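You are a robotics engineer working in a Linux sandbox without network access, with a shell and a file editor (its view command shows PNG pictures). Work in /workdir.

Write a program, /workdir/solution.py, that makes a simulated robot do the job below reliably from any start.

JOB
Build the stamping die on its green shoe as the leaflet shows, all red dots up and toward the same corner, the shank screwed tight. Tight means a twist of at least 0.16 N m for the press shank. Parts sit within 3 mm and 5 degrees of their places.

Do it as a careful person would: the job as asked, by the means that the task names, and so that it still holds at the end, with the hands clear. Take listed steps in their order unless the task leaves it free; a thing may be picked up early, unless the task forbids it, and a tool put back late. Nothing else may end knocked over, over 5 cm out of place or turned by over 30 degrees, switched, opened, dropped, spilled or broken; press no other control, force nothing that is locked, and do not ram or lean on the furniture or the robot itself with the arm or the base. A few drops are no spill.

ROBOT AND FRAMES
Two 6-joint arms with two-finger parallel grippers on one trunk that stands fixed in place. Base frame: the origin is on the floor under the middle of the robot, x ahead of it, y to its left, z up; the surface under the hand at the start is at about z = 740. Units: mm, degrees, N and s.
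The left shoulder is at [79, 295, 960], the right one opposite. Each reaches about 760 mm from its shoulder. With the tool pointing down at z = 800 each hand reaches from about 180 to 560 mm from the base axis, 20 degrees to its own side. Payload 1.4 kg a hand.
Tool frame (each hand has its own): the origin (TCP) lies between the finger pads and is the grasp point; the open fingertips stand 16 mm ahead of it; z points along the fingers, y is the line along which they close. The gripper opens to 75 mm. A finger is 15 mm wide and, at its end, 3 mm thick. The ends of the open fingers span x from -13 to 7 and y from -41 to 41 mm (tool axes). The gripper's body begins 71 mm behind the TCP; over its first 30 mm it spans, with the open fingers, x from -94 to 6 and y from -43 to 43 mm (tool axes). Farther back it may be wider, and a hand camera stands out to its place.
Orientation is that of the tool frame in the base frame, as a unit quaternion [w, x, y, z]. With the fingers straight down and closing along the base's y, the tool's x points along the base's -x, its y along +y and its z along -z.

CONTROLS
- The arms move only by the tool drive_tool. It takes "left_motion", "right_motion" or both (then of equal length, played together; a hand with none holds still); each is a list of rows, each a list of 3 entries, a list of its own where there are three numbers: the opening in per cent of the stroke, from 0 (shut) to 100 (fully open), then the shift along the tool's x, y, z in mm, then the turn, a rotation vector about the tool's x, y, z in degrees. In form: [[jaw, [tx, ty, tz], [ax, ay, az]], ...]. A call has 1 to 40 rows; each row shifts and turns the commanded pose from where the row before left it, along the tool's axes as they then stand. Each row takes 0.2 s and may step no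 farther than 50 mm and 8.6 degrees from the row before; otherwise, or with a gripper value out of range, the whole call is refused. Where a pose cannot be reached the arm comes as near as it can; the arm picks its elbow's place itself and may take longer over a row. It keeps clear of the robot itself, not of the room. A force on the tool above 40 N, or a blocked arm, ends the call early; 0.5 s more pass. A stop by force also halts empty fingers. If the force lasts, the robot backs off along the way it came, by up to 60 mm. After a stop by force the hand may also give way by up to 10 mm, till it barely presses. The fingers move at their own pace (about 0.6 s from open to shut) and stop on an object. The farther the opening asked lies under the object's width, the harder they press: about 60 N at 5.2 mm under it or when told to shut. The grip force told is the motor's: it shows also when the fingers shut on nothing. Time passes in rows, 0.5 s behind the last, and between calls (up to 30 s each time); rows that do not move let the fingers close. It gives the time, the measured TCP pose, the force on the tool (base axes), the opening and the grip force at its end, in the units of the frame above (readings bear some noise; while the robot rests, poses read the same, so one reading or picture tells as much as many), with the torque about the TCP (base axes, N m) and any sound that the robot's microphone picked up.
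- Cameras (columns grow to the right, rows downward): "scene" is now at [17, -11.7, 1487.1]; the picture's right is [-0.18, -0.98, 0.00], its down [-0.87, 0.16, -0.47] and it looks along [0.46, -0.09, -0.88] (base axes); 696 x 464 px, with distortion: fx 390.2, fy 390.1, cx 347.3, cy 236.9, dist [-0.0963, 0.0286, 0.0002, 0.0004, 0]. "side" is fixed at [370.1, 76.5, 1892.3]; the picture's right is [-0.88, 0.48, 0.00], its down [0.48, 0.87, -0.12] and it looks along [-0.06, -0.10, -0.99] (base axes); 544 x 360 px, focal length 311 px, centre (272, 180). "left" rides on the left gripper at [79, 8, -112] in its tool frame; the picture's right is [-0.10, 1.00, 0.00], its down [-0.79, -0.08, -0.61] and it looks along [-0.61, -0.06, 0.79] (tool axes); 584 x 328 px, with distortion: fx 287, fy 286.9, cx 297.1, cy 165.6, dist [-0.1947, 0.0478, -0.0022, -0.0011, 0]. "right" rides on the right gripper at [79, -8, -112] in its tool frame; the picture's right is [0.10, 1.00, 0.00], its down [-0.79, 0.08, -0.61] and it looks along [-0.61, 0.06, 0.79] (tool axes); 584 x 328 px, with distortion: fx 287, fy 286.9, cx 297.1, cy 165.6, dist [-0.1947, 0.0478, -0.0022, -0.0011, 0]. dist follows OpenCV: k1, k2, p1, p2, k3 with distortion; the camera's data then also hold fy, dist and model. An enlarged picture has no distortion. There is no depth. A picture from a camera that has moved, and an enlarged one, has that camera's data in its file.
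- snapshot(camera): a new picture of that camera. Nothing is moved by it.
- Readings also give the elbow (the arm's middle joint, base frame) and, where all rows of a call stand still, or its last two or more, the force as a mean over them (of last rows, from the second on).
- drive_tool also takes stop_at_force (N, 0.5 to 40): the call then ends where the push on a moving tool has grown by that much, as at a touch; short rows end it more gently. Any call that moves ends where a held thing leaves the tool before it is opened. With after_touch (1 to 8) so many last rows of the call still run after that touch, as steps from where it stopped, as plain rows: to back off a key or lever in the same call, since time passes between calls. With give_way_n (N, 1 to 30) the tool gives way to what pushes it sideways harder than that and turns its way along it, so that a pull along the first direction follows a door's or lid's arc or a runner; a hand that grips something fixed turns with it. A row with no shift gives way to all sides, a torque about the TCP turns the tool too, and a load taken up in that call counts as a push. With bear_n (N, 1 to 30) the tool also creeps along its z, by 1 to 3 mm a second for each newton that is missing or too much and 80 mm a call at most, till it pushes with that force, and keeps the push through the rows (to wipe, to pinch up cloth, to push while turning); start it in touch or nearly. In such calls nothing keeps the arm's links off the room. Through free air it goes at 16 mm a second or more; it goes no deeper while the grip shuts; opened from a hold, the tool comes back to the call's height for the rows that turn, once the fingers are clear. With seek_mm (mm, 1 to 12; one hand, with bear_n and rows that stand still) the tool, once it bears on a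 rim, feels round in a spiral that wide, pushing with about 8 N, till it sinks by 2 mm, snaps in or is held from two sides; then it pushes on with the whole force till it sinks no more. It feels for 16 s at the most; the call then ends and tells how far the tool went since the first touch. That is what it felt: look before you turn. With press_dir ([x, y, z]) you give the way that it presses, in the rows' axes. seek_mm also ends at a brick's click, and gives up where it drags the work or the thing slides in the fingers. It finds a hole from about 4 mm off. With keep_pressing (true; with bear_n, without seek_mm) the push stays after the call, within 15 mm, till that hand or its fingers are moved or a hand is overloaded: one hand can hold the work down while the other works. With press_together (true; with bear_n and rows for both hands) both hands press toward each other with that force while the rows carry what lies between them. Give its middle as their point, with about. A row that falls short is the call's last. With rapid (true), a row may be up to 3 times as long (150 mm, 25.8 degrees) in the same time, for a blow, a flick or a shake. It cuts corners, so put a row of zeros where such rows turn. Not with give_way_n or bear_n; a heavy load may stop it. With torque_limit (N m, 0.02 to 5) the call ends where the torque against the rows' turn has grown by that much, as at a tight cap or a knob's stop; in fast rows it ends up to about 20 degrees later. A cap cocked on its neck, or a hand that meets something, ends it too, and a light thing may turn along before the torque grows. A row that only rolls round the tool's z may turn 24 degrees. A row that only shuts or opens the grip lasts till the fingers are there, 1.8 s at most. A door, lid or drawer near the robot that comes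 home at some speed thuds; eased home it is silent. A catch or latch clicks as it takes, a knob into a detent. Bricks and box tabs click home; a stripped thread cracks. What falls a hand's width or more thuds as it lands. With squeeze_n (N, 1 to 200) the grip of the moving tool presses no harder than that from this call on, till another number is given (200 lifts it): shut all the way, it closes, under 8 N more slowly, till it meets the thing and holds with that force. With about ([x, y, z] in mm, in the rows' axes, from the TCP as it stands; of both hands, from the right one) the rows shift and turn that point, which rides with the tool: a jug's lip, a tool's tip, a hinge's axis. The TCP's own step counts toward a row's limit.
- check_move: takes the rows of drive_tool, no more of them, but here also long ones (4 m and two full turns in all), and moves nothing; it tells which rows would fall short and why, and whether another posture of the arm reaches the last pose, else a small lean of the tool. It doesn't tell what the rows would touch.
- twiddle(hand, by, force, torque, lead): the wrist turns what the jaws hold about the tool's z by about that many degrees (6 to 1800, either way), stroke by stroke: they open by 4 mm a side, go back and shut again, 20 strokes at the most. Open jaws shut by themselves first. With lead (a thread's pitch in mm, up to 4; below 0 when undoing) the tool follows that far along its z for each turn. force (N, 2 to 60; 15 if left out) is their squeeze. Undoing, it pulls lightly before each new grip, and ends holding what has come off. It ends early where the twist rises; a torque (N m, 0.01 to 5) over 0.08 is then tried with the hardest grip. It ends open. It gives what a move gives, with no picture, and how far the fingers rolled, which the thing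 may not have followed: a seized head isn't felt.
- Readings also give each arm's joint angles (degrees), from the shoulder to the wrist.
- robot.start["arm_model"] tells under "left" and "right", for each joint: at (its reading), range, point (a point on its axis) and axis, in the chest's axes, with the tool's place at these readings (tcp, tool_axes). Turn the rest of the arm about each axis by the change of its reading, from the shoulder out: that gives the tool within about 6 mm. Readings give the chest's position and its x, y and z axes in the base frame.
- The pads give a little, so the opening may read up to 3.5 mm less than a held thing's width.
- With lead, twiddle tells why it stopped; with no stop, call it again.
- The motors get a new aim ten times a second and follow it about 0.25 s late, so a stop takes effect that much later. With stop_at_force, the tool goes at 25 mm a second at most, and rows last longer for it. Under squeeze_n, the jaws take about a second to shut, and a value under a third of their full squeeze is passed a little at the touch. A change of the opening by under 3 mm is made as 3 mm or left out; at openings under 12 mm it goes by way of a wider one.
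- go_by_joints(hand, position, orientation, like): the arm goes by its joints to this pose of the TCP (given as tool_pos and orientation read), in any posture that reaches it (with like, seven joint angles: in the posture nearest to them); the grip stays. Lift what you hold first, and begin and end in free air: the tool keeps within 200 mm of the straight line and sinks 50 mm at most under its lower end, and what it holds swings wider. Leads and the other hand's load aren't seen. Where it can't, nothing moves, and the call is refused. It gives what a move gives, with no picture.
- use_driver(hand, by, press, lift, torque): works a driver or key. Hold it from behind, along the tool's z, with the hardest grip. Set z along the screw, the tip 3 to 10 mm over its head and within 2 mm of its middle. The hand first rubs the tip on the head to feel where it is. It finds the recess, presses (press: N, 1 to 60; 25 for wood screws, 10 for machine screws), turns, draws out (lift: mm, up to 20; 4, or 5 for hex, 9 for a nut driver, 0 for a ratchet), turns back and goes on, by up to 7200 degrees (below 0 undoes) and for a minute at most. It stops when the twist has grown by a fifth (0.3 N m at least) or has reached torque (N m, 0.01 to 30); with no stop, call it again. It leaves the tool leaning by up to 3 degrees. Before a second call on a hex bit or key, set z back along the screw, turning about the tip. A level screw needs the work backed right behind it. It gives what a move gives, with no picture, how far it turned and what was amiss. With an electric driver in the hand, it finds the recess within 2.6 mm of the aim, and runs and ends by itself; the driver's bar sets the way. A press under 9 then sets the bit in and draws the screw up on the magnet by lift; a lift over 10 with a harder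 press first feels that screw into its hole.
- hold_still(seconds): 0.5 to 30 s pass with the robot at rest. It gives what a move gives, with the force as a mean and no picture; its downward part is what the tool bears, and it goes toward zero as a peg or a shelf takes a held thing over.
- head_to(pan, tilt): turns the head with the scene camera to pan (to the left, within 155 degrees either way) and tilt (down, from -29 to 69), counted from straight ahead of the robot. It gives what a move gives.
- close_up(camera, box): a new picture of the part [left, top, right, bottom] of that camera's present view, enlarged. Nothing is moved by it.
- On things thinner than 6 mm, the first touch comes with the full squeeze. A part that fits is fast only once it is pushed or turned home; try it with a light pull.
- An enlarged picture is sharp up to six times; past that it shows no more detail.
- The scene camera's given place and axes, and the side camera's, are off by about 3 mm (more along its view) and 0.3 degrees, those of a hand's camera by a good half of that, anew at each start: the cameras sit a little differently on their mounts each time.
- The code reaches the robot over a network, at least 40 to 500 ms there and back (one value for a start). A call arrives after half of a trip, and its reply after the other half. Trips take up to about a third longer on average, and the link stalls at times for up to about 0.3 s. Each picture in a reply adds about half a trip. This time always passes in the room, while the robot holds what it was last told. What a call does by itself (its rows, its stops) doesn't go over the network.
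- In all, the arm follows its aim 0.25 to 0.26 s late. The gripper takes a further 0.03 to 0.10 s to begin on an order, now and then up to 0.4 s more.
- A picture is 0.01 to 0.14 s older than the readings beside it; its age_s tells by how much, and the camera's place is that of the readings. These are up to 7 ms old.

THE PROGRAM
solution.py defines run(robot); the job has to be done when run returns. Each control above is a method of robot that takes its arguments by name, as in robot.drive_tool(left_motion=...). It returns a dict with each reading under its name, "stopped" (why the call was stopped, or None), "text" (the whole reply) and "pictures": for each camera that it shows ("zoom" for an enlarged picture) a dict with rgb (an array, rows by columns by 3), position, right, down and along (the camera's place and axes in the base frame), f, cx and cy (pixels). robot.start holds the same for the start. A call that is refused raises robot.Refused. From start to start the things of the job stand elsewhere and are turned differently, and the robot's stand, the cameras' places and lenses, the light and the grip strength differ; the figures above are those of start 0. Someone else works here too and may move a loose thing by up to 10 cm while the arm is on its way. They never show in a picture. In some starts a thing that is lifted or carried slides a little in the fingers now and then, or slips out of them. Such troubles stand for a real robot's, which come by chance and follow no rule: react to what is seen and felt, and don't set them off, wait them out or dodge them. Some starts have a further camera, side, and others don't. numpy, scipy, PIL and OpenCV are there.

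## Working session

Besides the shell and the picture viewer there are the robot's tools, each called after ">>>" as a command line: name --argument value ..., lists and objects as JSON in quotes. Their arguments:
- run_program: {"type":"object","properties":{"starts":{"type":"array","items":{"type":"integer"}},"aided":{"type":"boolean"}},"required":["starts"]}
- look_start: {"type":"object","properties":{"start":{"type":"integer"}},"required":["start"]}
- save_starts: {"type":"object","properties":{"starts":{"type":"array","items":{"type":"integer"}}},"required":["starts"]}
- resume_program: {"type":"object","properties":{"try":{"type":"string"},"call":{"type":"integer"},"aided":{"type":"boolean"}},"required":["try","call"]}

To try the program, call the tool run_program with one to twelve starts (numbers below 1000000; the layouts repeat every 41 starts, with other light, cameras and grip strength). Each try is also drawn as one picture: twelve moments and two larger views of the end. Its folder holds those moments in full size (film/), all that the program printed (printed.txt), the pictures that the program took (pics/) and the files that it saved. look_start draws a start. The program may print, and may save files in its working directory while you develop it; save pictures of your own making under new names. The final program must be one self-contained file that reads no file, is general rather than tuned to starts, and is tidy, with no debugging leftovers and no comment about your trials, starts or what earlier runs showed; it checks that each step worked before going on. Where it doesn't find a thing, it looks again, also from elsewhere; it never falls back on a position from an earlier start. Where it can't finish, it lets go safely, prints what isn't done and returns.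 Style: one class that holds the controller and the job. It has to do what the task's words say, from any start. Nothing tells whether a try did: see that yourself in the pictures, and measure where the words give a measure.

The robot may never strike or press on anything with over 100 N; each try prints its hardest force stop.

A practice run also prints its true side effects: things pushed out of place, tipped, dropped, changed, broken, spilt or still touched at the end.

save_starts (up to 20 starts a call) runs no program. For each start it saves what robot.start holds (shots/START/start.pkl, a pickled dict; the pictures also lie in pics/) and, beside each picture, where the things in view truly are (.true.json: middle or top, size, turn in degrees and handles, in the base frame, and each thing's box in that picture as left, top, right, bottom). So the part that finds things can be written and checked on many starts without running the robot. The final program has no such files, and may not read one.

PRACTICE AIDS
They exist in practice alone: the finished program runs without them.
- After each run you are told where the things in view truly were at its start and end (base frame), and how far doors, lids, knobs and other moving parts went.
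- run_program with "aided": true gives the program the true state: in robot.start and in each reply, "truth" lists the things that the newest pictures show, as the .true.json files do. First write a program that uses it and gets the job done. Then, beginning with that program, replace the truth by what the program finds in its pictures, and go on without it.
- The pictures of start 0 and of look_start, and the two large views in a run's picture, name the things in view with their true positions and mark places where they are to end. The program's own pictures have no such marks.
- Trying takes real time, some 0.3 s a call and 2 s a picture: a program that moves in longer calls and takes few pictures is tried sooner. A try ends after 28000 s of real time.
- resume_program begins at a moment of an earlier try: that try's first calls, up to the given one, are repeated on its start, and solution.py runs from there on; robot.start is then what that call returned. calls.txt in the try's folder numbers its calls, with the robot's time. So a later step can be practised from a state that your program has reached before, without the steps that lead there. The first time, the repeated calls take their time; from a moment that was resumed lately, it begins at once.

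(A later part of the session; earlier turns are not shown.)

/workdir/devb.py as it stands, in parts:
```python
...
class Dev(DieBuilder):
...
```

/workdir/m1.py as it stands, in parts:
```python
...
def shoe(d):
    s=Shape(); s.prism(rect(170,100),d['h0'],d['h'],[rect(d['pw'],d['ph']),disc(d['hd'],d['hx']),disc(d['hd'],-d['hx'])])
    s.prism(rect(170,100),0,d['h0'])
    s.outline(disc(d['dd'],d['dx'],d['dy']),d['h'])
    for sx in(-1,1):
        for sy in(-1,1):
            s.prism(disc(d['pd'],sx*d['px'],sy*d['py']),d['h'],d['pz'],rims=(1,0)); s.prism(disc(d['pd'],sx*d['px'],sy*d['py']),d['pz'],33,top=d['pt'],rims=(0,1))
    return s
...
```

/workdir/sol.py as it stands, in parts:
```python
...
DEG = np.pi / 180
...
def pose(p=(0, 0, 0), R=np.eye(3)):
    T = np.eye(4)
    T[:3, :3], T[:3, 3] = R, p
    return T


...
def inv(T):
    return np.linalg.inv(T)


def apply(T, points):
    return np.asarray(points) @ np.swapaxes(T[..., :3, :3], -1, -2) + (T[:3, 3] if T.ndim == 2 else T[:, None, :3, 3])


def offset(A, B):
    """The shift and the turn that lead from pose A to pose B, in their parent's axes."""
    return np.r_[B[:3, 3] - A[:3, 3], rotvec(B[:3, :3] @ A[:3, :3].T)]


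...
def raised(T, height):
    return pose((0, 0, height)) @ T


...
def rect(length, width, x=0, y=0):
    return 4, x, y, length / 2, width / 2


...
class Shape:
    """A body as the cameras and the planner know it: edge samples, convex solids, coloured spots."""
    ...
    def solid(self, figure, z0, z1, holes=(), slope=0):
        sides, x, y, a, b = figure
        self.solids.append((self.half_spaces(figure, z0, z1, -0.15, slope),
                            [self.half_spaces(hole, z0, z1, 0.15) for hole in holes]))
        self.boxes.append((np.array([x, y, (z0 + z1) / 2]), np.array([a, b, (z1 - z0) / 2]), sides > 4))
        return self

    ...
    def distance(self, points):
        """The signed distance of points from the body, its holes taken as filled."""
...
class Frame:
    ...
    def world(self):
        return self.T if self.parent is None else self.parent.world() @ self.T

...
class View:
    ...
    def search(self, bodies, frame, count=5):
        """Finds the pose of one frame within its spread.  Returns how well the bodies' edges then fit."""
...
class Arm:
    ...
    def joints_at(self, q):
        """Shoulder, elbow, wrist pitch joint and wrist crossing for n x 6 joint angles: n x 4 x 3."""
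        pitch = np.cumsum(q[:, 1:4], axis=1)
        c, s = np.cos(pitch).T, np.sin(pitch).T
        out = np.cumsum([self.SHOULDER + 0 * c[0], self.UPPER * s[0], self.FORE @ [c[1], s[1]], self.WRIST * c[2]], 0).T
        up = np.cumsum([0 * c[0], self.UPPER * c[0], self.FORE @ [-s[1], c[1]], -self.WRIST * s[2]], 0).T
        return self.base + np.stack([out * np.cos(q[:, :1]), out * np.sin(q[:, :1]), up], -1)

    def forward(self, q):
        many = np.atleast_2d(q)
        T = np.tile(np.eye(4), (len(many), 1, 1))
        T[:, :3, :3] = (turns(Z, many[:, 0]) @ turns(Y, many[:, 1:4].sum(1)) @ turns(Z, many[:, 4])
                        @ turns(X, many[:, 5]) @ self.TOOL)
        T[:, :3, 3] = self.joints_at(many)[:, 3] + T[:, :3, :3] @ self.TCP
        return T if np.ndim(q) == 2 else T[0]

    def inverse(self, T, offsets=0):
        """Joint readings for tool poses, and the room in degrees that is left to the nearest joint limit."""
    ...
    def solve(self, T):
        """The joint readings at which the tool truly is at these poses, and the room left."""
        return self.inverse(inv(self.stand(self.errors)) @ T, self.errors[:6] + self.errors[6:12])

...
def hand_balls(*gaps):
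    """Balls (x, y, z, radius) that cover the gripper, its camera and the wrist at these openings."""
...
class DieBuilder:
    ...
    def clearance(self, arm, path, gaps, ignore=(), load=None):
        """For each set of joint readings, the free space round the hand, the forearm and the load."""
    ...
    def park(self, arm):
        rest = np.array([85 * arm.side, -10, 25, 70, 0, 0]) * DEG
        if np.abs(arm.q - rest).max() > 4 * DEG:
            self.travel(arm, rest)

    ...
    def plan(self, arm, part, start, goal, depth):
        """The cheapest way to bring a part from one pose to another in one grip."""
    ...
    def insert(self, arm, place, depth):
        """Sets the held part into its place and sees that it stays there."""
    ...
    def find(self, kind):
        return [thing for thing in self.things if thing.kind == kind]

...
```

```bash
cd /workdir && sed -n 271,530p src/f_builder.py; cat devb.py; cat lg.py
```

```text
        holds, widths, costs, unseen = grips(part.kind)
        picking, starts = self.grip_costs(arm, part, start, 50, 5)
        placing, goals = self.grip_costs(arm, part, goal, depth + 15, 3, among=np.isfinite(picking))
        total = costs + picking + placing + 10 * unseen * (depth > 0)
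        k = np.argmin(total)
        return SimpleNamespace(cost=total[k], arm=arm, part=part, grip=holds[k], width=widths[k],
                               start=starts[k], goal=goals[k])

    def free_places(self, part, count=300):
        """Poses on the table, clear of all other things, in which the part could be set down."""
        ways = [part.world()] + [pose((0, 0, TABLE))] * (part.kind not in ("pillar", "round punch", "shank"))
        outline = part.shape.edges[::2, :3]
        found = []
        for k in range(3000):
            T = turn(Z, self.random.uniform(0, 2 * np.pi)) @ ways[k % len(ways)]
            T[:2, 3] = self.random.uniform((220, -600), (560, 200))
            found.append(T)
        points = apply(np.array(found), outline)
        free = -(points[..., :2] @ self.table[:, :2].T + self.table[:, 2]).max((1, 2)) + 25
        for body in self.things:
            if body is not part:
                low, high = body.extent()
                near = np.flatnonzero((free > 15) & (points.min(1) < high + 15).all(1) & (points.max(1) > low - 15).all(1))
                free[near] = body.shape.distance(apply(inv(body.world()), points[near])).min(1, initial=np.inf)
        return np.array(found)[free > 15][:count]

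    def plan_relay(self, part, goal, depth):
        """The cheapest move to a free place from which the right hand can take the part on to its goal."""
        costs, unseen = grips(part.kind)[2:]
        places = self.free_places(part)

        def rough(arm, known):
            among = known <= min(np.sort(known)[min(len(known) - 1, 70)], 99)
            return np.array([(known + self.grip_costs(arm, part, T, 50, 5, False, among)[0]).min() for T in places])

        onward = rough(self.right, costs + 10 * unseen + self.grip_costs(self.right, part, goal, depth + 15, 3)[0])
        options = []
        for arm in self.arms:
            total = rough(arm, costs + self.grip_costs(arm, part, part.world(), 50, 5)[0]) + np.minimum(onward, 30)
            total += np.linalg.norm(places[:, :3, 3] - part.world()[:3, 3], axis=1) / 1000 + 0.5 * (arm is self.left)
            options += [(cost, arm, T) for cost, T in zip(total, places) if np.isfinite(cost)]
        best = None
        for k, (estimate, arm, T) in enumerate(sorted(options, key=lambda option: option[0])[:25]):
            if best and best.cost < estimate + 0.5 + 0.2 * k:
                break
            plan = self.plan(arm, part, part.world(), T, 0)
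            plan.cost += min(self.plan(self.right, part, T, goal, depth).cost, 30)
            best = min(best or plan, plan, key=lambda option: option.cost)
        return best

    # -------------------------------------------------------------- handling

    def pick(self, plan):
        arm, part = plan.arm, plan.part
        alike = inv(part.world()) @ plan.start
        part.T, part.seat = part.T @ alike, None if part.seat is None else part.seat @ alike

        def above(height):
            return raised(part.world() @ plan.grip, height)

        rim = part.extent()[1][2] - apply(above(0), hand_balls(plan.width)[:6, :3])[:, 2].min()
        arm.expect()
        hover = rim + 15 + 2.5 * np.sqrt(arm.tool.cov[2, 2])
        arm.jaw = 75.0
        self.travel(arm, self.lifted(arm, arm.solve(above(0))[0], above(hover)[2, 3]))
        if not self.look(arm, part):
            raise Setback(f"the {part.kind} isn't where it was")
        arm.jaw = opening(plan.width, 6)
        for _ in range(3):
            self.slide(arm, above(rim + 6))
            if not self.look(arm, part):
                raise Setback(f"the {part.kind} isn't where it was")
            if norm(offset(arm.tool.T, above(0))[:2]) < 2:
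                break
        if not self.slide(arm, above(0), stop_at_force=15):
            raise Setback(f"the fingers met something at the {part.kind}")
        for _ in range(3):
            if not self.look(arm, part) or norm(offset(arm.tool.T, above(0)) * [0.7, 0.7, 1, 30, 30, 30]) < 1.2:
                break
            self.slide(arm, above(0))
        self.set_jaw(arm, 0)
        if abs(arm.gap + 1 - plan.width) > 3:
            raise Setback(f"the fingers missed the {part.kind}")
        miss = offset(inv(plan.grip), inv(arm.tool.T) @ part.world()) * [1, 0, 1, 0, 1, 0]
        part.T = part.seat = moved(inv(plan.grip), miss)
        part.parent, part.cov, arm.held, arm.width = arm.tool, IN_FINGERS, part, arm.gap
        self.slide(arm, raised(arm.tool.T, 40))

    def let_go(self, arm):
        part, arm.held = arm.held, None
        part.T, part.parent, part.seat = part.world(), None, None
        self.set_jaw(arm, opening(arm.width, 4))
        self.slide(arm, raised(arm.tool.T, 35))

    def lower(self, arm, reach):
        """Goes down by this much at most, till what is held stands on something."""
        floor = arm.tool.T[2, 3] - reach
        for _ in range(4):
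            if self.slide(arm, raised(arm.tool.T, floor - arm.tool.T[2, 3]), stop_at_force=6):
                return
            height = arm.tool.T[2, 3]
            self.slide(arm, raised(arm.tool.T, -3.5))
            if arm.tool.T[2, 3] > height - 1.7:
                return

    def set_down(self, arm, goal):
        part = arm.held
        self.travel(arm, arm.solve(raised(goal, 30) @ inv(part.T))[0])
        self.measure_hold(self.hand_view(arm, part.corners(12)), part)
        self.slide(arm, raised(goal, 14) @ inv(part.T))
        self.lower(arm, 34)
        self.let_go(arm)
        part.T, part.cov = pose((*part.T[:2, 3], goal[2, 3]), goal[:3, :3]), ON_TABLE
        if not self.look(arm, part):
            raise Setback(f"the {part.kind} isn't where it was set down")

    def wiggle(self, arm, pivot, shift, tilt):
        """Circles the held part in a widening spiral, by shifting it and by tilting it about the pivot."""
        start = arm.placed(arm.aim)
        poses = []
        for k, size in enumerate(np.r_[np.linspace(0, 1, 30), 0.6, 0.3, 0]):
            way = size * np.array([np.cos(k * 0.9), np.sin(k * 0.9), 0])
            poses.append(pose(shift * way) @ turn(way * tilt + Z * size * np.sin(k * 0.55), DEG, pivot) @ start)
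        poses = arm.forward(arm.solve(np.array(poses))[0])
        self.drive(arm, [offset(np.eye(4), step) for step in inv(poses[:-1]) @ poses[1:]])

    def misfit(self, arm, part, place):
        """Looks at a part and its place; returns the shift and the turn from that place to the part."""
        host = place.parent
        subject = host if part is arm.held else part
        if not (self.look(arm, subject, place) or self.look(arm, host.parent or host)):
            raise Setback(f"the seat of the {part.kind} can't be made out")
        error = offset(place.world(), part.world())
        self.note("error", error)
        return error

    def over(self, arm, place, height):
        """The pose of the tool that has the held part this high over its place."""
        return raised(place.world(), height) @ inv(arm.held.T)

    def enter(self, arm, place, depth):
        """Lines the held part up over its place and starts it in."""
        part = arm.held
        for _ in range(5):
            for _ in range(4):
                self.slide(arm, self.over(arm, place, depth + 3))
                error = self.misfit(arm, part, place)
                if norm(error[:2]) < 1.0 and norm(error[3:]) < 1.0 * DEG:
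                    break
            self.slide(arm, self.over(arm, place, depth - 4), 20)
            if self.lag(arm)[2] > 1.6:
                self.wiggle(arm, place.world()[:3, 3], 2.2, 0)
            if self.lag(arm)[2] < 1.6 or self.misfit(arm, part, place)[2] < depth - 1.2:
                return
            self.slide(arm, raised(arm.placed(arm.aim), 8), pressing=True)
        raise Setback(f"the {part.kind} doesn't go in")

    def insert(self, arm, place, depth):
        """Sets the held part into its place and sees that it stays there."""
        part, host, last = arm.held, place.parent, np.inf
        self.travel(arm, arm.solve(self.over(arm, place, depth + 15))[0])
        self.look(arm, host.parent or host)
        self.enter(arm, place, depth)
        for _ in range(8):
            self.slide(arm, self.over(arm, place, -3), 40, pressing=True, stop_at_force=9)
            height = self.misfit(arm, part, place)[2]
            if height < 2.5:
                break
            if height > depth - 2:
                self.slide(arm, raised(arm.placed(arm.aim), 8), pressing=True)
                self.enter(arm, place, depth)
            elif height > last - 1.5:
                self.wiggle(arm, place.world()[:3, 3] + Z * (depth - 5), 0.5, 2)
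            last = height
        else:
            raise Setback(f"the {part.kind} doesn't go down")
        self.let_go(arm)
        self.settle(arm, part, place)

    def settle(self, arm, part, place):
        host = place.parent
        part.parent = host.parent or host
        part.T = part.seat = inv(part.parent.T) @ place.world()
        part.cov = spread((0.5, 0.5, 3), (1.5, 1.5, 1))
        error = self.misfit(arm, part, place)
        part.cov = IN_DIE
        return error

    def find(self, kind):
        return [thing for thing in self.things if thing.kind == kind]

    def bring(self, kind, host, seat, depth):
        """Takes a loose part of this kind to its seat, by way of a free place on the table if need be."""
        for _ in range(3):
            goal = host.world() @ seat
            loose = [part for part in self.find(kind) if part.parent is not self.shoe]
            plan = min((self.plan(self.right, part, part.world(), goal, depth) for part in loose), key=lambda p: p.cost)
            relay = self.plan_relay(plan.part, goal, depth) if plan.cost > 3 else None
            self.note("plan", kind, plan.cost, relay and (relay.cost, relay.arm.name, relay.goal[:3, 3]))
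            if relay and relay.cost + 1.5 < plan.cost:
                self.make_way(relay.arm)
                self.pick(relay)
                self.set_down(relay.arm, relay.goal)
            elif np.isfinite(plan.cost):
                place = Frame(inv(host.world()) @ plan.goal, host, kind=kind)
                self.make_way(self.right)
                self.pick(plan)
                return self.insert(self.right, place, depth)
        raise Setback(f"the {kind} can't be reached")

    def make_way(self, arm):
        for other in self.arms:
            if other is not arm:
                self.park(other)

    # -------------------------------------------------------------- screwing

    def plan_stroke(self, shank, T, pick=False):
        """The grip for the longest easy clockwise stroke on the shank at pose T, and where the stroke begins."""
        arm = self.right
        holds, widths, costs, unseen = grips("shank")
        alike = T @ np.array(ANY_TURN)
        poses = (alike[None] @ holds[:, None]).reshape(-1, 4, 4)
        strain = self.strain(arm, poses, np.full(len(poses), 24), 22, 5, shank).reshape(len(holds), -1)
        picking, starts = self.grip_costs(arm, shank, shank.world(), 50, 5)
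        options = []
        for count in range(3, 13):
            worst = np.max([np.roll(strain, k, 1) for k in range(count + 1)], 0)
            total = worst + (costs + pick * 10 * unseen + (picking if pick else 0))[:, None] + 14 / count
            k, first = np.unravel_index(np.argmin(total), total.shape)
            options.append(SimpleNamespace(cost=total[k, first], arm=arm, part=shank, grip=holds[k], width=24,
                                           start=starts[k], goal=alike[first], sweep=count * 15 * DEG))
        return min(options, key=lambda option: option.cost)

    def swing(self, arm, axis, angle, sink=0, pressing=False, **options):
        """Turns the tool about an upright axis."""
        T = arm.placed(arm.aim if pressing else arm.q)
        poses = [raised(turn(Z, s * angle, axis) @ T, -s * sink) for s in np.linspace(0, 1, 40)]
        return self.follow(arm, arm.solve(np.array(poses))[0], 100, **options)

    def build(self):
        self.shoe = self.find("shoe")[0]
        for kind, aim, place, depth in STEPS[:-1]:
            self.bring(kind, self.find(aim)[0], pose(place), depth)

    def note(self, *what):
        pass


def camera_pose(picture):
    axes = np.transpose([picture["right"], picture["down"], picture["along"]])
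    return pose(picture["position"], Rotation.from_matrix(axes).as_matrix())


def run(robot):
    DieBuilder(robot).build()
import sys,time,traceback
sys.path.insert(0,'/workdir')
import sol
from sol import *
import pickle
np.set_printoptions(precision=2,suppress=True,linewidth=170)
KIND={'die shoe':'shoe','die insert':'insert','strip guide':'guide','guide pillar':'pillar','stripper plate':'stripper','die spring':'spring','punch plate':'punch plate','round punch':'round punch','square punch':'square punch','top plate':'top plate','press shank':'shank','shank rest':'rest','tool block':'block','leaflet':'leaflet'}
def true_pose(t):
    R=rot(Z*t['yaw']*DEG)
    if t['name']=='press shank' and t['tilt']>45: return pose(t['centre'],R@rot(X*-t['tilt']*DEG))@pose((0,0,-23.5))
    return pose([*t['centre'][:2],t['foot_top_z'][0]],R)
def draw(view,bodies,scale=1.5):
    im=cv2.resize(view.rgb,None,fx=scale,fy=scale,interpolation=cv2.INTER_CUBIC)
    seen=view.visible_edges(bodies)
    if sum(map(len,seen.values())):
      for p in view.samples(seen,[])[0]: cv2.circle(im,tuple(np.round((p*scale+(scale-1)/2)*16).astype(int)),12,(0,255,0),-1,cv2.LINE_AA,4)
    return im
def f6(e): return '['+' '.join(f'{v:.2f}' for v in e[:3])+' | '+' '.join(f'{v/DEG:.2f}' for v in e[3:])+']'
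class Proxy:
    def __init__(s,robot,n=0): s.r=robot; s.calls=n; s.start=robot.start; s.Refused=robot.Refused
    def __getattr__(s,k):
        f=getattr(s.r,k)
        def g(**kw): s.calls+=1; return f(**kw)
        return g
class Dev(DieBuilder):
    def __init__(s,robot,resume=None):
        if resume:
            s.__dict__.update(pickle.load(open('/workdir/runs/'+resume,'rb'))); s.robot=Proxy(robot,s.calls)
        else: s.n=0; super().__init__(Proxy(robot))
        s.log=open('log.txt','w'); s.t0=time.time()
    def state(s): return {k:v for k,v in s.__dict__.items() if k not in('robot','log','view')}
    def mark(s,name):
        s.calls=s.robot.calls; pickle.dump(s.state(),open(f'state{s.calls}.pkl','wb')); s.note('MARK',name,s.calls)
    def note(s,*w):
        print(f"{s.reply['t']:6.1f}",*[f6(x) if isinstance(x,np.ndarray) and x.shape==(6,) else f'{x:.2f}' if isinstance(x,float) else x for x in w],file=s.log,flush=True)
    def drive(s,arm,rows,**o):
        aim=arm.aim; h=arm.name
        try: return super().drive(arm,rows,**o)
        finally:
            r=s.reply
            s.note('   .',h[0],len(rows),'miss',offset(arm.placed(aim),arm.tool.T),'F',r[h+'_wrist_force'],'Tz',r[h+'_wrist_torque'][2],'gap',r[h+'_finger_gap'],r[h+'_gripper_force'],r['stopped'] or '',*(l for l in r['text'].split('\n') if 'sound' in l or 'hear' in l or 'out of reach' in l))
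    def look(s,arm,subject,focus=None):
        anchor=subject.parent or subject
        T0=arm.tool.T; A0=anchor.T; H0=arm.held.seat if arm.held else None
        before=pickle.dumps((s.things,s.arms,arm,subject,focus))
        ok=super().look(arm,subject,focus); s.n+=1; v=s.view
        pickle.dump((before,dict(rgb=v.rgb,f=v.f,cx=v.centre[0],cy=v.centre[1])),open(f'look{s.n:03d}.pkl','wb'))
        s.note('  look',s.n,subject.kind,np.array(s.scores),'f',round(s.view.f),'rel',offset(inv(A0)@T0,inv(anchor.T)@arm.tool.T),*(('held',offset(H0,arm.held.T)) if arm.held else ()))
        cv2.imwrite(f'look{s.n:03d}.jpg',draw(s.view,[b for b in s.things if b.rides_on(anchor) or b is arm.held])[...,::-1])
        return ok
    def bring(s,kind,*a):
        s.mark(kind); return super().bring(kind,*a)
    def truth_survey(s):
        seen={}
        for t in s.robot.start['truth']+s.robot.snapshot(camera='scene')['truth']: seen[(t['name'],tuple(t['centre']))]=t
        s.things=[Frame(true_pose(t),cov=ON_TABLE,kind=KIND[t['name']]) for t in seen.values() if t['name']!='leaflet']
        s.table=ConvexHull(np.vstack([t.corners()[:,:2] for t in s.things])).equations
        for t in s.find('pillar')+s.find('round punch'):
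            t.parent=s.find('block')[0]; t.T=t.seat=inv(t.parent.T)@t.T; t.cov=spread((1,1,.1),(.5,.5,1))
import sys,re
L=open(sys.argv[1]+'/log.txt').read().split('\n')
if len(sys.argv)>2:
    a,b=float(sys.argv[2]),float(sys.argv[3])
    for l in L:
        try: t=float(l.split()[0])
        except: print(l); continue
        if a<=t<=b: print(re.sub(r' +',' ',re.sub(r'(\.\d)\d',r'\1',l))[:int(sys.argv[4]) if len(sys.argv)>4 else 170])
else:
    out=''
    for l in L:
        if ' error ' in l:
            v=[float(x) for x in re.findall(r'-?[\d.]+',l)[1:]]
            out+=f" ({(v[0]**2+v[1]**2)**.5:.1f},{(v[3]**2+v[4]**2+v[5]**2)**.5:.1f}d,z{v[2]:.1f})"
        elif '   . ' in l:
            if ' r 32 ' in l: out+=' W'
        elif ' look ' in l or 'mount' in l: pass
        else: out+='\n'+l[:200]
    print(out)
```

```bash
cd /workdir && python3 lg.py runs/012_start7 | tail -15 | cut -c1-300; echo ------; python3 lg.py runs/012_start10 | tail -15 | cut -c1-300; nproc; free -g
```

```text
  17.1 plan insert 1.02 None (1.9,0.4d,z13.5) (0.6,0.6d,z12.6) W (0.9,0.7d,z0.9) (0.6,1.0d,z-0.4)
  51.2 MARK guide 30
  51.2 plan guide 0.53 None (1.8,0.7d,z13.0) (0.6,0.1d,z12.5) (0.1,0.3d,z0.1) (0.1,1.8d,z-0.7)
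  76.6 MARK guide 50
  76.6 plan guide inf (np.float64(2.8123175516692402), 'right', array([224.01, -86.73, 740.  ]))
  98.2 plan guide 1.11 None (1.8,0.2d,z12.8) (1.0,0.3d,z12.1) (0.5,0.2d,z12.3) (0.2,0.5d,z-0.3) (0.1,1.2d,z-0.4)
 130.2 MARK pillar 88
 130.2 plan pillar 0.27 None (0.7,0.6d,z20.6) (0.4,0.2d,z1.1) (0.6,0.8d,z1.4)
 160.0 MARK pillar 111
 160.0 plan pillar 0.27 None (0.3,0.3d,z19.7) (0.3,0.2d,z0.3) (0.2,0.8d,z-0.4)
 186.0 MARK stripper 129
 186.0 plan stripper 1.29 None
 195.2 SETBACK stopped on the way
 195.2 real 188.70

------
 256.6 plan spring 0.32 None (0.7,0.2d,z76.1) (0.8,0.7d,z-0.4) (0.7,3.8d,z1.8)
 291.3 MARK punch plate 180
 291.3 plan punch plate 1.89 None (2.5,0.4d,z42.6) (0.6,0.2d,z41.0) W (0.1,0.3d,z0.6) (0.0,0.8d,z0.3)
 338.9 MARK round punch 206
 338.9 plan round punch 1.27 None (0.8,0.7d,z50.0) (1.0,0.7d,z0.1) (0.2,0.6d,z1.5)
 378.2 MARK square punch 229
 378.2 plan square punch 0.71 None (2.5,0.7d,z51.8) (1.4,1.4d,z50.9) (0.2,0.6d,z51.0) (0.7,0.4d,z0.1) (0.1,0.4d,z-1.1)
 413.8 MARK top plate 251
 413.8 plan top plate 4.97 (np.float64(0.974115578890815), 'left', array([395.15,  66.17, 740.  ]))
 452.5 plan top plate 0.40 None (2.2,0.5d,z30.9) (1.3,0.4d,z29.5) (0.7,0.3d,z32.3) (0.1,0.6d,z0.1) (0.2,0.3d,z0.2)
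 496.9 MARK shank 295
 496.9 plan shank 3.85 (np.float64(3.48855843398084), 'right', array([ 381.61, -316.29,  753.82]))
 505.2 SETBACK the shank isn't where it was
 505.2 real 499.05

2
               total        used        free      shared  buff/cache   available
Mem:               3           0           3           0           0           3
Swap:              0           0           0
```

```bash
cd /workdir && python3 lg.py runs/012_start7 183 200 230; echo ------; python3 lg.py runs/012_start10 494 510 230; ls runs/012_start10 | tail -30 | tr '\n' ' '; ls runs/012_start7 | tr '\n' ' '
```

```text
 184.2 . r 1 miss [0.8 0.0 -0.1 | -0.2 -0.2 -0.0] F [-0.3, 0.6, 0.1] Tz 0.0 gap 22.9 0.1 
 186.0 . r 6 miss [-0.2 -0.3 -1.8 | -0.0 0.1 -0.0] F [0.5, 1.0, -0.8] Tz -0.0 gap 22.9 0.0 
 186.0 look 47 pillar [0.8 1. ] f 341 rel [-0.9 0.0 -0.1 | -0.0 -0.0 0.1]
 186.0 error [0.0 0.1 -0.4 | 0.7 -0.1 -0.0]
 186.0 MARK stripper 129
 186.0 plan stripper 1.2 None
 195.2 . r 39 miss [1.9 3.8 12.3 | -0.0 -0.3 0.0] F [0.2, -1.5, -0.6] Tz -0.0 gap 75.1 0.0 stopped in row 39 (right hand): the arm was blocked (arm near the robot's body); the commanded pose is now the measured one
 195.2 SETBACK stopped on the way
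 195.2 real 188.7

------
 494.9 . r 1 miss [-0.6 -0.6 3.7 | -0.3 -0.0 0.2] F [-0.2, -1.0, -0.3] Tz -0.0 gap 64.0 0.0 
 496.9 . r 6 miss [1.5 1.2 -4.4 | -0.0 0.0 0.0] F [-0.2, 0.1, -0.7] Tz -0.0 gap 64.0 0.0 
 496.9 look 114 top plate [0.9 1. ] f 308 rel [0.1 -0.3 -0.8 | -0.0 -0.0 0.1]
 496.9 error [0.1 -0.1 0.1 | 0.0 -0.1 -0.3]
 496.9 MARK shank 295
 496.9 plan shank 3.8 (np.float64(3.4855843398084), 'right', array([ 381.6, -316.2, 753.8]))
 505.2 . r 27 miss [-1.1 0.2 0.6 | 0.3 -0.2 -0.1] F [-0.3, 0.9, 0.1] Tz 0.0 gap 74.9 0.0 
 505.2 look 115 shank [0.2 1. ] f 547 rel [0.1 -0.0 -0.1 | 0.0 -0.0 0.0]
 505.2 SETBACK the shank isn't where it was
 505.2 real 499.0

look109.jpg look109.pkl look110.jpg look110.pkl look111.jpg look111.pkl look112.jpg look112.pkl look113.jpg look113.pkl look114.jpg look114.pkl look115.jpg look115.pkl pics printed.txt solution.py state104.pkl state122.pkl state140.pkl state162.pkl state180.pkl state206.pkl state229.pkl state251.pkl state295.pkl state31.pkl state55.pkl state84.pkl state9.pkl calls.txt film film.png log.txt look001.jpg look001.pkl look002.jpg look002.pkl look003.jpg look003.pkl look004.jpg look004.pkl look005.jpg look005.pkl look006.jpg look006.pkl look007.jpg look007.pkl look008.jpg look008.pkl look009.jpg look009.pkl look010.jpg look010.pkl look011.jpg look011.pkl look012.jpg look012.pkl look013.jpg look013.pkl look014.jpg look014.pkl look015.jpg look015.pkl look016.jpg look016.pkl look017.jpg look017.pkl look018.jpg look018.pkl look019.jpg look019.pkl look020.jpg look020.pkl look021.jpg look021.pkl look022.jpg look022.pkl look023.jpg look023.pkl look024.jpg look024.pkl look025.jpg look025.pkl look026.jpg look026.pkl look027.jpg look027.pkl look028.jpg look028.pkl look029.jpg look029.pkl look030.jpg look030.pkl look031.jpg look031.pkl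 look032.jpg look032.pkl look033.jpg look033.pkl look034.jpg look034.pkl look035.jpg look035.pkl look036.jpg look036.pkl look037.jpg look037.pkl look038.jpg look038.pkl look039.jpg look039.pkl look040.jpg look040.pkl look041.jpg look041.pkl look042.jpg look042.pkl look043.jpg look043.pkl look044.jpg look044.pkl look045.jpg look045.pkl look046.jpg look046.pkl look047.jpg look047.pkl pics printed.txt solution.py state111.pkl state129.pkl state30.pkl state50.pkl state88.pkl state9.pkl 
```

View /workdir/runs/012_start10/look115.jpg

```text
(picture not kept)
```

View /workdir/runs/012_start7/film.png

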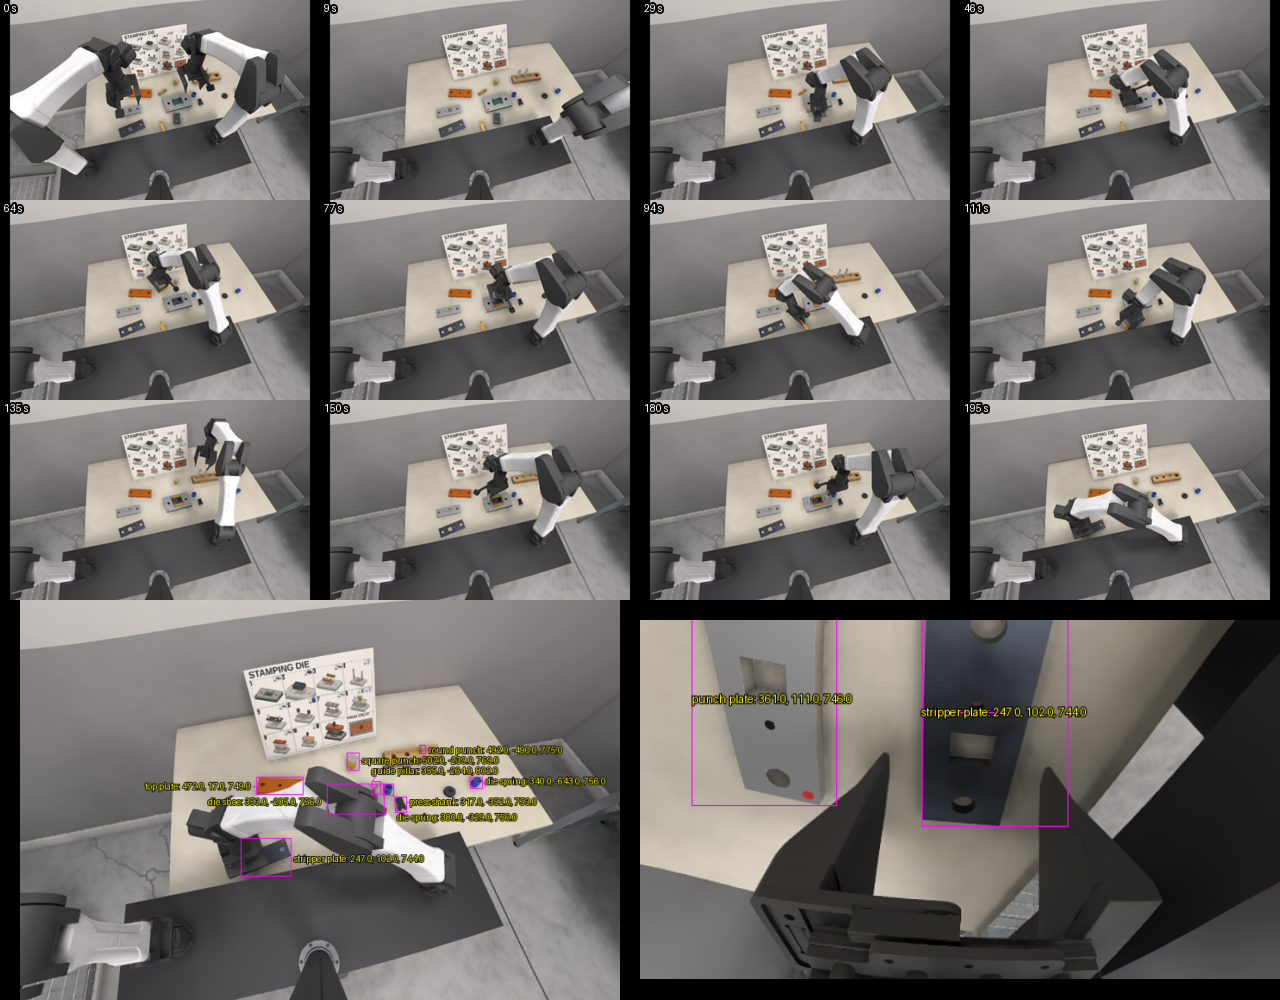

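```bash
cd /workdir && tail -5 runs/012_start7/calls.txt | cut -c1-400; cat > q1.py <<'E'
from devb import *
st=pickle.load(open('runs/012_start7/state129.pkl','rb'))
b=DieBuilder.__new__(DieBuilder); b.__dict__.update(st)
part=b.find('stripper')[0]; goal=b.shoe.world()@pose((0,0,38))
p=b.plan(b.right,part,part.world(),goal,80)
T=p.start@p.grip
print(p.cost); print(T); q=b.right.solve(T)[0]; print(q/DEG, b.right.errors[:6]/DEG,b.right.errors[12:15])
for h in (0,20,40,60):
    q=b.right.solve(raised(T,h))[0]
    print(h,b.right.forward(q)[:3,3], b.right.joints_at(q[None])[0].round(0).tolist(), b.clearance(b.right,q[None],(75,),[part]))
E
python3 q1.py; python3 - <<'E'
import json,glob
for n in (10,7,1,4):
    for t in json.load(open(f'/workdir/shots/{n}/pics/000_scene.true.json')) if glob.glob(f'/workdir/shots/{n}/pics/000_scene.true.json') else []:
        if 'press shank' in str(t): print(n,t)
E
ls shots/10 shots/10/*
```

```text
126 182.9 s close_up
127 184.2 s drive_tool
128 186.0 s drive_tool
129 186.2 s close_up
130 195.2 s drive_tool
1.2862610497893525
[[  0.19  -0.98  -0.02 247.32]
 [ -0.97  -0.19   0.13 100.33]
 [ -0.13   0.    -0.99 758.89]
 [  0.     0.     0.     1.  ]]
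[ 67.89  51.06  -9.24  38.76   4.98 -32.22] [ 0.05  0.9   0.89  2.08 -0.14 -0.48] [12.42  0.51  0.92]
0 [237.98 114.37 762.73] [[68.0, -281.0, 960.0], [145.0, -91.0, 1126.0], [229.0, 115.0, 1007.0], [233.0, 126.0, 934.0]] [2.11]
20 [238.17 113.99 782.82] [[68.0, -281.0, 960.0], [143.0, -97.0, 1134.0], [229.0, 115.0, 1027.0], [233.0, 126.0, 954.0]] [3.41]
40 [238.36 113.6  802.91] [[68.0, -281.0, 960.0], [140.0, -103.0, 1140.0], [229.0, 114.0, 1047.0], [234.0, 126.0, 974.0]] [3.41]
60 [238.54 113.19 822.98] [[68.0, -281.0, 960.0], [138.0, -108.0, 1146.0], [229.0, 114.0, 1068.0], [234.0, 125.0, 995.0]] [3.41]
shots/10/start.pkl

shots/10:
pics
start.pkl

shots/10/pics:
000_left.json
000_left.png
000_left.true.json
000_right.json
000_right.png
000_right.true.json
000_scene.json
000_scene.png
000_scene.true.json
000_side.json
000_side.png
000_side.true.json
```

```bash
cd /workdir && python3 - <<'E'
import json,glob,pickle
for n in range(20):
    ts=[]
    for f in glob.glob(f'/workdir/shots/{n}/pics/*.true.json'):
        d=json.load(open(f))
        ts+= d if isinstance(d,list) else d.get('things',[])
    for t in ts:
        if t['name']=='press shank': print(n,{k:v for k,v in t.items() if k not in('name','box')}); break
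E
ls runs/012_start7/film; grep -h "out of reach\|robot's body" runs/*/log.txt runs/*/printed.txt | cut -c1-330 | sort | uniq | head -20
```

```text
0 {'centre': [426.0, -509.0, 753.0], 'size': [28.0, 28.0, 47.0], 'yaw': -123.0, 'tilt': 92, 'foot_top_z': [733.0, 774.0]}
1 {'centre': [611.0, -327.0, 753.0], 'size': [28.0, 28.0, 47.0], 'yaw': -119.0, 'tilt': 92, 'foot_top_z': [734.0, 773.0]}
2 {'centre': [577.0, -455.0, 753.0], 'size': [28.0, 28.0, 47.0], 'yaw': 38.0, 'tilt': 92, 'foot_top_z': [738.0, 769.0]}
3 {'centre': [374.0, -670.0, 753.0], 'size': [28.0, 28.0, 47.0], 'yaw': 53.0, 'tilt': 92, 'foot_top_z': [733.0, 773.0]}
4 {'centre': [565.0, -389.0, 753.0], 'size': [28.0, 28.0, 47.0], 'yaw': -115.0, 'tilt': 92, 'foot_top_z': [736.0, 771.0]}
5 {'centre': [465.0, -405.0, 753.0], 'size': [28.0, 28.0, 47.0], 'yaw': -30.0, 'tilt': 92, 'foot_top_z': [738.0, 769.0]}
6 {'centre': [424.0, -397.0, 753.0], 'size': [28.0, 28.0, 47.0], 'yaw': 40.0, 'tilt': 92, 'foot_top_z': [738.0, 768.0]}
7 {'centre': [317.0, -352.0, 753.0], 'size': [28.0, 28.0, 47.0], 'yaw': -84.0, 'tilt': 92, 'foot_top_z': [736.0, 771.0]}
8 {'centre': [579.0, -225.0, 753.0], 'size': [28.0, 28.0, 47.0], 'yaw': 129.0, 'tilt': 92, 'foot_top_z': [735.0, 772.0]}
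9 {'centre': [231.0, -259.0, 753.0], 'size': [28.0, 28.0, 47.0], 'yaw': 150.0, 'tilt': 92, 'foot_top_z': [733.0, 774.0]}
10 {'centre': [350.0, -310.0, 753.0], 'size': [28.0, 28.0, 47.0], 'yaw': 91.0, 'tilt': 92, 'foot_top_z': [738.0, 769.0]}
11 {'centre': [667.0, -538.0, 753.0], 'size': [28.0, 28.0, 47.0], 'yaw': -83.0, 'tilt': 92, 'foot_top_z': [738.0, 769.0]}
12 {'centre': [607.0, -547.0, 753.0], 'size': [28.0, 28.0, 47.0], 'yaw': -31.0, 'tilt': 92, 'foot_top_z': [738.0, 769.0]}
13 {'centre': [533.0, -497.0, 753.0], 'size': [28.0, 28.0, 47.0], 'yaw': -74.0, 'tilt': 92, 'foot_top_z': [733.0, 774.0]}
14 {'centre': [199.0, -497.0, 753.0], 'size': [28.0, 28.0, 47.0], 'yaw': 130.0, 'tilt': 92, 'foot_top_z': [735.0, 772.0]}
15 {'centre': [356.0, -369.0, 753.0], 'size': [28.0, 28.0, 47.0], 'yaw': 150.0, 'tilt': 92, 'foot_top_z': [738.0, 768.0]}
16 {'centre': [679.0, -327.0, 753.0], 'size': [28.0, 28.0, 47.0], 'yaw': 15.0, 'tilt': 92, 'foot_top_z': [734.0, 773.0]}
17 {'centre': [629.0, -475.0, 753.0], 'size': [28.0, 28.0, 47.0], 'yaw': -158.0, 'tilt': 92, 'foot_top_z': [734.0, 772.0]}
18 {'centre': [336.0, -383.0, 753.0], 'size': [28.0, 28.0, 47.0], 'yaw': 47.0, 'tilt': 92, 'foot_top_z': [738.0, 769.0]}
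19 {'centre': [478.0, -475.0, 753.0], 'size': [28.0, 28.0, 47.0], 'yaw': 47.0, 'tilt': 92, 'foot_top_z': [738.0, 769.0]}
00_0s.png
01_9s.png
02_29s.png
03_46s.png
04_64s.png
05_77s.png
06_94s.png
07_111s.png
08_135s.png
09_150s.png
10_180s.png
11_195s.png
  51.0 right hand would fall short: row 1 (row 1: the arm would meet the robot's body; short by 31.0 mm and 0.0 degrees; no clear posture reaches the last pose from here; it does with the tool turned by [-1.0, 15.0, 0.0] degrees about the base axes)
 195.2    . r 39 miss [1.95 3.87 12.38 | -0.00 -0.31 0.04] F [0.2, -1.5, -0.6] Tz -0.04 gap 75.10 0.00 stopped in row 39 (right hand): the arm was blocked (arm near the robot's body); the commanded pose is now the measured one
right hand out of reach, approached as far as the arm can: row 11 (row 11: the arm would meet the robot's body; short by 12.0 mm and 0.0 degrees)
```

```bash
cd /workdir && cp solution.py wrap_build.py && cat > solution.py <<'E'
import sys,re
sys.path.insert(0,'/workdir')
from devb import *
def run(robot):
    b=Dev(robot)
    b.park(b.left); a=b.right
    rng=np.random.default_rng(1); out=[]
    base=a.forward(a.q)
    while len(out)<260:
        q=np.array([rng.uniform(-60,75),rng.uniform(-20,60),rng.uniform(-60,70),0,rng.uniform(-25,25),rng.uniform(-170,170)])*DEG
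        q[3]=rng.uniform(45,135)*DEG-q[1]-q[2]
        T=a.forward(q)
        if not(755<T[2,3]<880 and 290<T[0,3]<380): continue
        E=pose((-rng.uniform(170,230),0,0))@T
        path=np.array([pose((E[:3,3]-T[:3,3])*s)@T for s in np.linspace(0,1,10)])
        if a.inverse(path)[1].min()<3: continue
        rows=[offset(np.eye(4),inv(base)@T),offset(np.eye(4),inv(T)@E)]
        jaw=float(rng.choice([100,100,40]))
        try: r=robot.check_move(right_motion=[[jaw,list(x[:3]),list(x[3:]/DEG)] for x in rows])['text']
        except robot.Refused as e: r='REFUSED '+str(e)
        out.append((T,E,jaw,r))
    pickle.dump(out,open('probe.pkl','wb'))
    for o in out[:4]: print(o[3][:300])
E
```

```text
(no output)
```

>>> run_program --starts '[7]'

```text
start 7: the program ran to its end; ended at 47 s after 261 calls; force stops 0; side effects: none; picture: runs/013_start7/film.png
truly, at the start (base frame, mm): die shoe middle [353.0, -205.0, 756.0], turned -87.0 degrees; die insert middle [246.0, -172.0, 750.0], turned 166.0 degrees; guide pillar middle [495.0, -390.0, 802.0], turned -92.0 degrees; strip guide middle [450.0, -130.0, 747.0], turned -64.0 degrees; die spring middle [340.0, -643.0, 756.0], turned -123.0 degrees; guide pillar middle [494.0, -440.0, 802.0], turned -92.0 degrees; strip guide middle [218.0, -76.0, 747.0], turned -177.0 degrees; die spring middle [380.0, -329.0, 756.0], turned -9.0 degrees; stripper plate middle [247.0, 102.0, 744.0], turned 101.0 degrees; punch plate middle [361.0, 111.0, 746.0], turned -89.0 degrees; round punch middle [492.0, -490.0, 775.0], turned -92.0 degrees; square punch middle [502.0, -239.0, 769.0], turned -53.0 degrees; top plate middle [472.0, 17.0, 749.0], turned -105.0 degrees; press shank middle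 [317.0, -352.0, 753.0], turned -84.0 degrees; tool block middle [493.0, -465.0, 755.0], turned -92.0 degrees; shank rest middle [330.0, -540.0, 745.0], turned -90.0 degrees
truly, at the end (base frame, mm): die shoe middle [353.0, -205.0, 756.0], turned -87.0 degrees; die insert middle [246.0, -172.0, 750.0], turned 166.0 degrees; guide pillar middle [495.0, -390.0, 802.0], turned -92.0 degrees; strip guide middle [450.0, -130.0, 747.0], turned -64.0 degrees; die spring middle [340.0, -643.0, 756.0], turned -123.0 degrees; guide pillar middle [494.0, -440.0, 802.0], turned -92.0 degrees; strip guide middle [218.0, -76.0, 747.0], turned -177.0 degrees; die spring middle [380.0, -329.0, 756.0], turned -9.0 degrees; stripper plate middle [247.0, 102.0, 744.0], turned 101.0 degrees; punch plate middle [361.0, 111.0, 746.0], turned -89.0 degrees; round punch middle [492.0, -490.0, 775.0], turned -92.0 degrees; square punch middle [502.0, -239.0, 769.0], turned -53.0 degrees; top plate middle [472.0, 17.0, 749.0], turned -105.0 degrees; press shank middle [317.0, -352.0, 753.0], turned -84.0 degrees; tool block middle [493.0, -465.0, 755.0], turned -92.0 degrees; shank rest middle [330.0, -540.0, 745.0], turned -90.0 degrees
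right hand would fall short: row 2 (row 2: the arm would meet the robot's body; short by 89.0 mm and 0.0 degrees; no clear posture reaches the last pose from here)
right hand would fall short: row 2 (row 2: the arm would meet the robot's body; short by 49.0 mm and 0.0 degrees; no clear posture reaches the last pose from here)
right hand would fall short: row 2 (row 2: the arm would meet the robot's body; short by 83.0 mm and 0.0 degrees; no clear posture reaches the last pose from here)
right hand would fall short: row 2 (row 2: the arm would meet the robot's body; short by 96.0 mm and 0.0 degrees; no clear posture reaches the last pose from here)
```

```bash
cd /workdir && cat > q2.py <<'E'
from devb import *
import re
out=pickle.load(open('runs/013_start7/probe.pkl','rb'))
st=pickle.load(open('runs/012_start7/state129.pkl','rb'))
a=st['right']
D=[]
for T,E,jaw,r in out:
    m=re.search(r"row 2: the arm would meet the robot's body; short by ([\d.]+)",r)
    if 'row 1' in r: print('r1',r[:150]); continue
    if not m: print('no',E[:3,3],r[:100]); continue
    D.append((pose((float(m[1]),0,0))@E,jaw))
pickle.dump(D,open('probe2.pkl','wb'))
print(len(D))
box=Shape().solid(rect(400,852,-36),700,910)
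res=[]
for T,jaw in D:
    B=hand_balls(round(jaw*.75)); P=apply(T,B[:,:3]); d=box.distance(P)-B[:,3]; k=d.argmin()
    res.append((d[k],*B[k],*P[k],jaw))
res=np.array(res); res=res[np.argsort(res[:,0])]
print(res[::6].round(0))
E
python3 q2.py | tail -60
```

```text
no [ 126.12 -579.64  810.73] every row is in reach
no [ 154.   -537.83  846.4 ] every row is in reach
no [ 155.09 -539.73  874.45] every row is in reach
no [ 176.71 -604.17  830.81] every row is in reach
no [ 106.58 -604.55  813.71] every row is in reach
no [ 148.2  -614.26  774.25] every row is in reach
no [ 158.25 -696.35  831.67] every row is in reach
no [  93.61 -508.97  860.46] every row is in reach
no [ 132.39 -601.77  846.12] every row is in reach
no [  92.31 -464.83  866.16] every row is in reach
no [ 132.93 -679.59  858.72] every row is in reach
no [ 170.59 -575.31  846.54] every row is in reach
no [ 165.32 -649.4   831.81] every row is in reach
no [ 108.51 -678.07  755.03] every row is in reach
no [ 163.27 -480.73  844.36] every row is in reach
no [ 117.32 -763.2   820.29] every row is in reach
no [ 156.19 -596.09  810.94] every row is in reach
no [ 147.84 -528.96  818.06] every row is in reach
no [ 167.64 -496.33  841.66] every row is in reach
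no [ 142.9  -526.72  823.88] every row is in reach
no [ 184.38 -561.32  816.34] every row is in reach
no [ 168.98 -559.61  830.93] every row is in reach
no [ 118.2  -633.7   812.74] every row is in reach
no [ 191.2  -665.74  861.86] every row is in reach
no [ 137.75 -548.88  834.34] every row is in reach
201
[[ -47.   -5.  -40.   16.    0.  117. -255.  861.  100.]
 [ -39.   86.    0. -121.   27.  127.  -91.  898.   40.]
 [ -37.   86.    0. -121.   27.  121. -261.  900.   40.]
 [ -34.   86.    0. -121.   27.  157. -328.  898.  100.]
 [ -30.    7.   38.   16.    0.  131. -286.  880.  100.]
 [ -27.    7.   15.  -18.    3.  140.  -96.  885.   40.]
 [ -25.    7.   60.  -52.    3.  142.   98.  882.  100.]
 [ -22.   86.    0. -121.   27.  125. -429.  915.  100.]
 [ -20.   -8.   45.  -88.   18.  162. -410.  880.   40.]
 [ -19.    2.   58.  -67.    8.  153.   93.  887.  100.]
 [ -18.    2.   58.  -67.    8.  152. -389.  900.  100.]
 [ -16.    2.   58.  -67.    8.  156. -356.  897.   40.]
 [ -16.    2.   58.  -67.    8.  142.  -65.  902.   40.]
 [ -14.  -80.  -45.  -88.   18.  168. -384.  896.  100.]
 [ -13.  -88.   58.  -67.    8.  159. -248.  882.   40.]
 [ -12.    2.   58.  -67.    8.  160. -344.  894.  100.]
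 [ -11.   86.    0. -121.   27.  180. -106.  836.  100.]
 [  -9.   -8.  -45.  -88.   18.  173. -413.  896.  100.]
 [  -8.   -8.  -45.  -88.   18.  174. -391.  889.  100.]
 [  -6.    7.   51.  -28.    3.  161. -250.  903.  100.]
 [  -5.    7.  -56.  -40.    3.  162.  -86.  897.  100.]
 [  -4.  -80.   45.  -88.   18.  178. -176.  888.  100.]
 [  -3.  -88.   58.  -67.    8.  169.   -8.  872.  100.]
 [  -2.    7.   60.  -52.    3.  165.  -22.  851.  100.]
 [  -1.  -88.   58.  -67.    8.  171. -107.  852.  100.]
 [  -0.    2.   58.  -67.    8.  172. -143.  868.  100.]
 [  -0.  -88.   58.  -67.    8.  172.  -23.  843.  100.]
 [   0.    7.   40.   16.    0.  164. -425.  799.  100.]
 [   1.  -88.   58.  -67.    8.  173.  -52.  817.   40.]
 [   1.    7.  -40.   16.    0.  165. -134.  796.  100.]
 [   3.  -88.   58.  -67.    8.  175. -194.  839.   40.]
 [   5.    2.  -58.  -67.    8.  177. -306.  889.   40.]
 [  12.    2.  -58.  -67.    8.  184. -276.  848.   40.]
 [  19.   86.    0. -121.   27.  135. -300.  956.   40.]]
```

```bash
cd /workdir && cat >> q2.py <<'E'
print('low contacts')
r=res[(res[:,7]<872)]
r=r[np.lexsort((r[:,0],r[:,3]))]
for x in r: print(x.round(0).astype(int).tolist())
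print('top')
print(res[-14:].round(0))
E
python3 q2.py | sed -n '/low contacts/,$p' | awk 'NR%1==0' | tr -d ' ' | tr '\n' ' '
```

```text
lowcontacts [-15,86,0,-121,27,176,-13,864,100] [-14,86,0,-121,27,177,-414,866,100] [-14,86,0,-121,27,177,-244,860,100] [-14,86,0,-121,27,177,-78,859,40] [-12,86,0,-121,27,179,-417,824,100] [-12,86,0,-121,27,179,107,864,100] [-11,86,0,-121,27,180,-106,836,100] [-8,86,0,-121,27,183,-360,866,100] [-7,86,0,-121,27,184,-355,870,40] [-4,86,0,-121,27,187,-425,808,40] [-4,86,0,-121,27,187,-369,850,100] [-2,86,0,-121,27,189,-355,833,100] [-12,-80,-45,-88,18,170,-423,865,40] [-5,-80,45,-88,18,177,135,860,40] [-4,-8,45,-88,18,178,-407,851,100] [-4,-80,-45,-88,18,177,-432,852,100] [1,-80,45,-88,18,183,8,849,40] [-3,-88,58,-67,8,169,18,863,100] [-2,-88,58,-67,8,170,-195,821,40] [-1,-88,58,-67,8,171,-107,852,100] [-1,-88,58,-67,8,171,20,835,100] [-1,-88,58,-67,8,171,135,869,40] [0,2,58,-67,8,172,-143,868,100] [0,-88,58,-67,8,172,96,843,100] [0,-88,58,-67,8,172,-61,847,40] [0,-88,58,-67,8,172,-23,843,100] [0,-88,58,-67,8,172,128,845,100] [1,-88,58,-67,8,173,34,800,100] [1,-88,58,-67,8,173,-52,817,40] [1,-88,-58,-67,8,173,-428,856,100] [2,-88,58,-67,8,174,-141,849,40] [2,2,-58,-67,8,174,-387,853,40] [3,-88,58,-67,8,175,-194,839,40] [4,-11,58,-67,8,176,-423,851,40] [4,-88,-58,-67,8,176,-410,861,100] [8,-75,58,-67,8,167,-442,862,100] [12,2,-58,-67,8,184,-276,848,40] [15,-88,58,-67,8,187,-239,844,40] [-4,7,-60,-52,3,163,-403,833,100] [-2,7,60,-52,3,165,-22,851,100] [0,7,-60,-52,3,167,-298,844,100] [1,7,60,-52,3,168,-260,843,100] [20,-14,-20,4,1,185,-430,860,40] [-37,7,-19,9,1,127,-202,871,40] [-47,-5,-40,16,0,117,-255,861,100] [-41,-5,-40,16,0,123,-290,869,100] [-28,7,40,16,0,136,-312,753,100] [-15,7,-40,16,0,149,-327,769,100] [-4,7,-40,16,0,160,-422,787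,100] [-4,7,-40,16,0,160,-77,864,100] [-3,7,-40,16,0,161,-48,786,100] [-1,7,-40,16,0,163,-313,860,100] [-1,7,40,16,0,163,-197,858,100] [-1,7,-40,16,0,163,-372,810,100] [-1,7,40,16,0,163,82,832,100] [-1,7,-40,16,0,163,-371,858,100] [0,7,40,16,0,164,-325,822,100] [0,7,40,16,0,164,-295,828,100] [0,7,-40,16,0,164,-327,844,100] [0,7,40,16,0,164,-256,791,100] [0,7,-40,16,0,164,-350,810,100] [0,7,40,16,0,164,-425,799,100] [1,7,40,16,0,165,-340,801,100] [1,7,38,16,0,165,-420,797,100] [1,7,-40,16,0,165,-421,823,100] [1,7,-40,16,0,165,-76,840,100] [1,7,-40,16,0,165,-134,796,100] [1,7,40,16,0,165,-171,806,100] [2,-5,-40,16,0,166,-269,811,100] [2,7,-40,16,0,166,-353,839,100] [3,7,18,16,0,167,-85,834,40] [4,-5,40,16,0,168,-219,805,100] [5,7,-18,16,0,169,-206,801,40] [18,7,18,16,0,182,-424,850,40] top [[5.7.-18.16.0.169.-206.801.40.] [6.2.-58.-67.8.178.-220.879.40.] [8.-75.58.-67.8.167.-442.862.100.] [8.86.0.-121.27.122.-333.945.40.] [12.7.-38.-52.3.176.-434.898.40.] [12.2.-58.-67.8.184.-276.848.40.] [15.-88.58.-67.8.187.-239.844.40.] [15.2.-58.-67.8.186.-425.917.100.] [15.86.0.-121.27.142.-291.952.100.] [16.86.0.-121.27.135.-328.953.40.] [18.7.18.16.0.182.-424.850.40.] [19.86.0.-121.27.135.-300.956.40.] [20.-14.-20.4.1.185.-430.860.40.] [27.7.-38.-52.3.131.-454.920.100.]] 
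```

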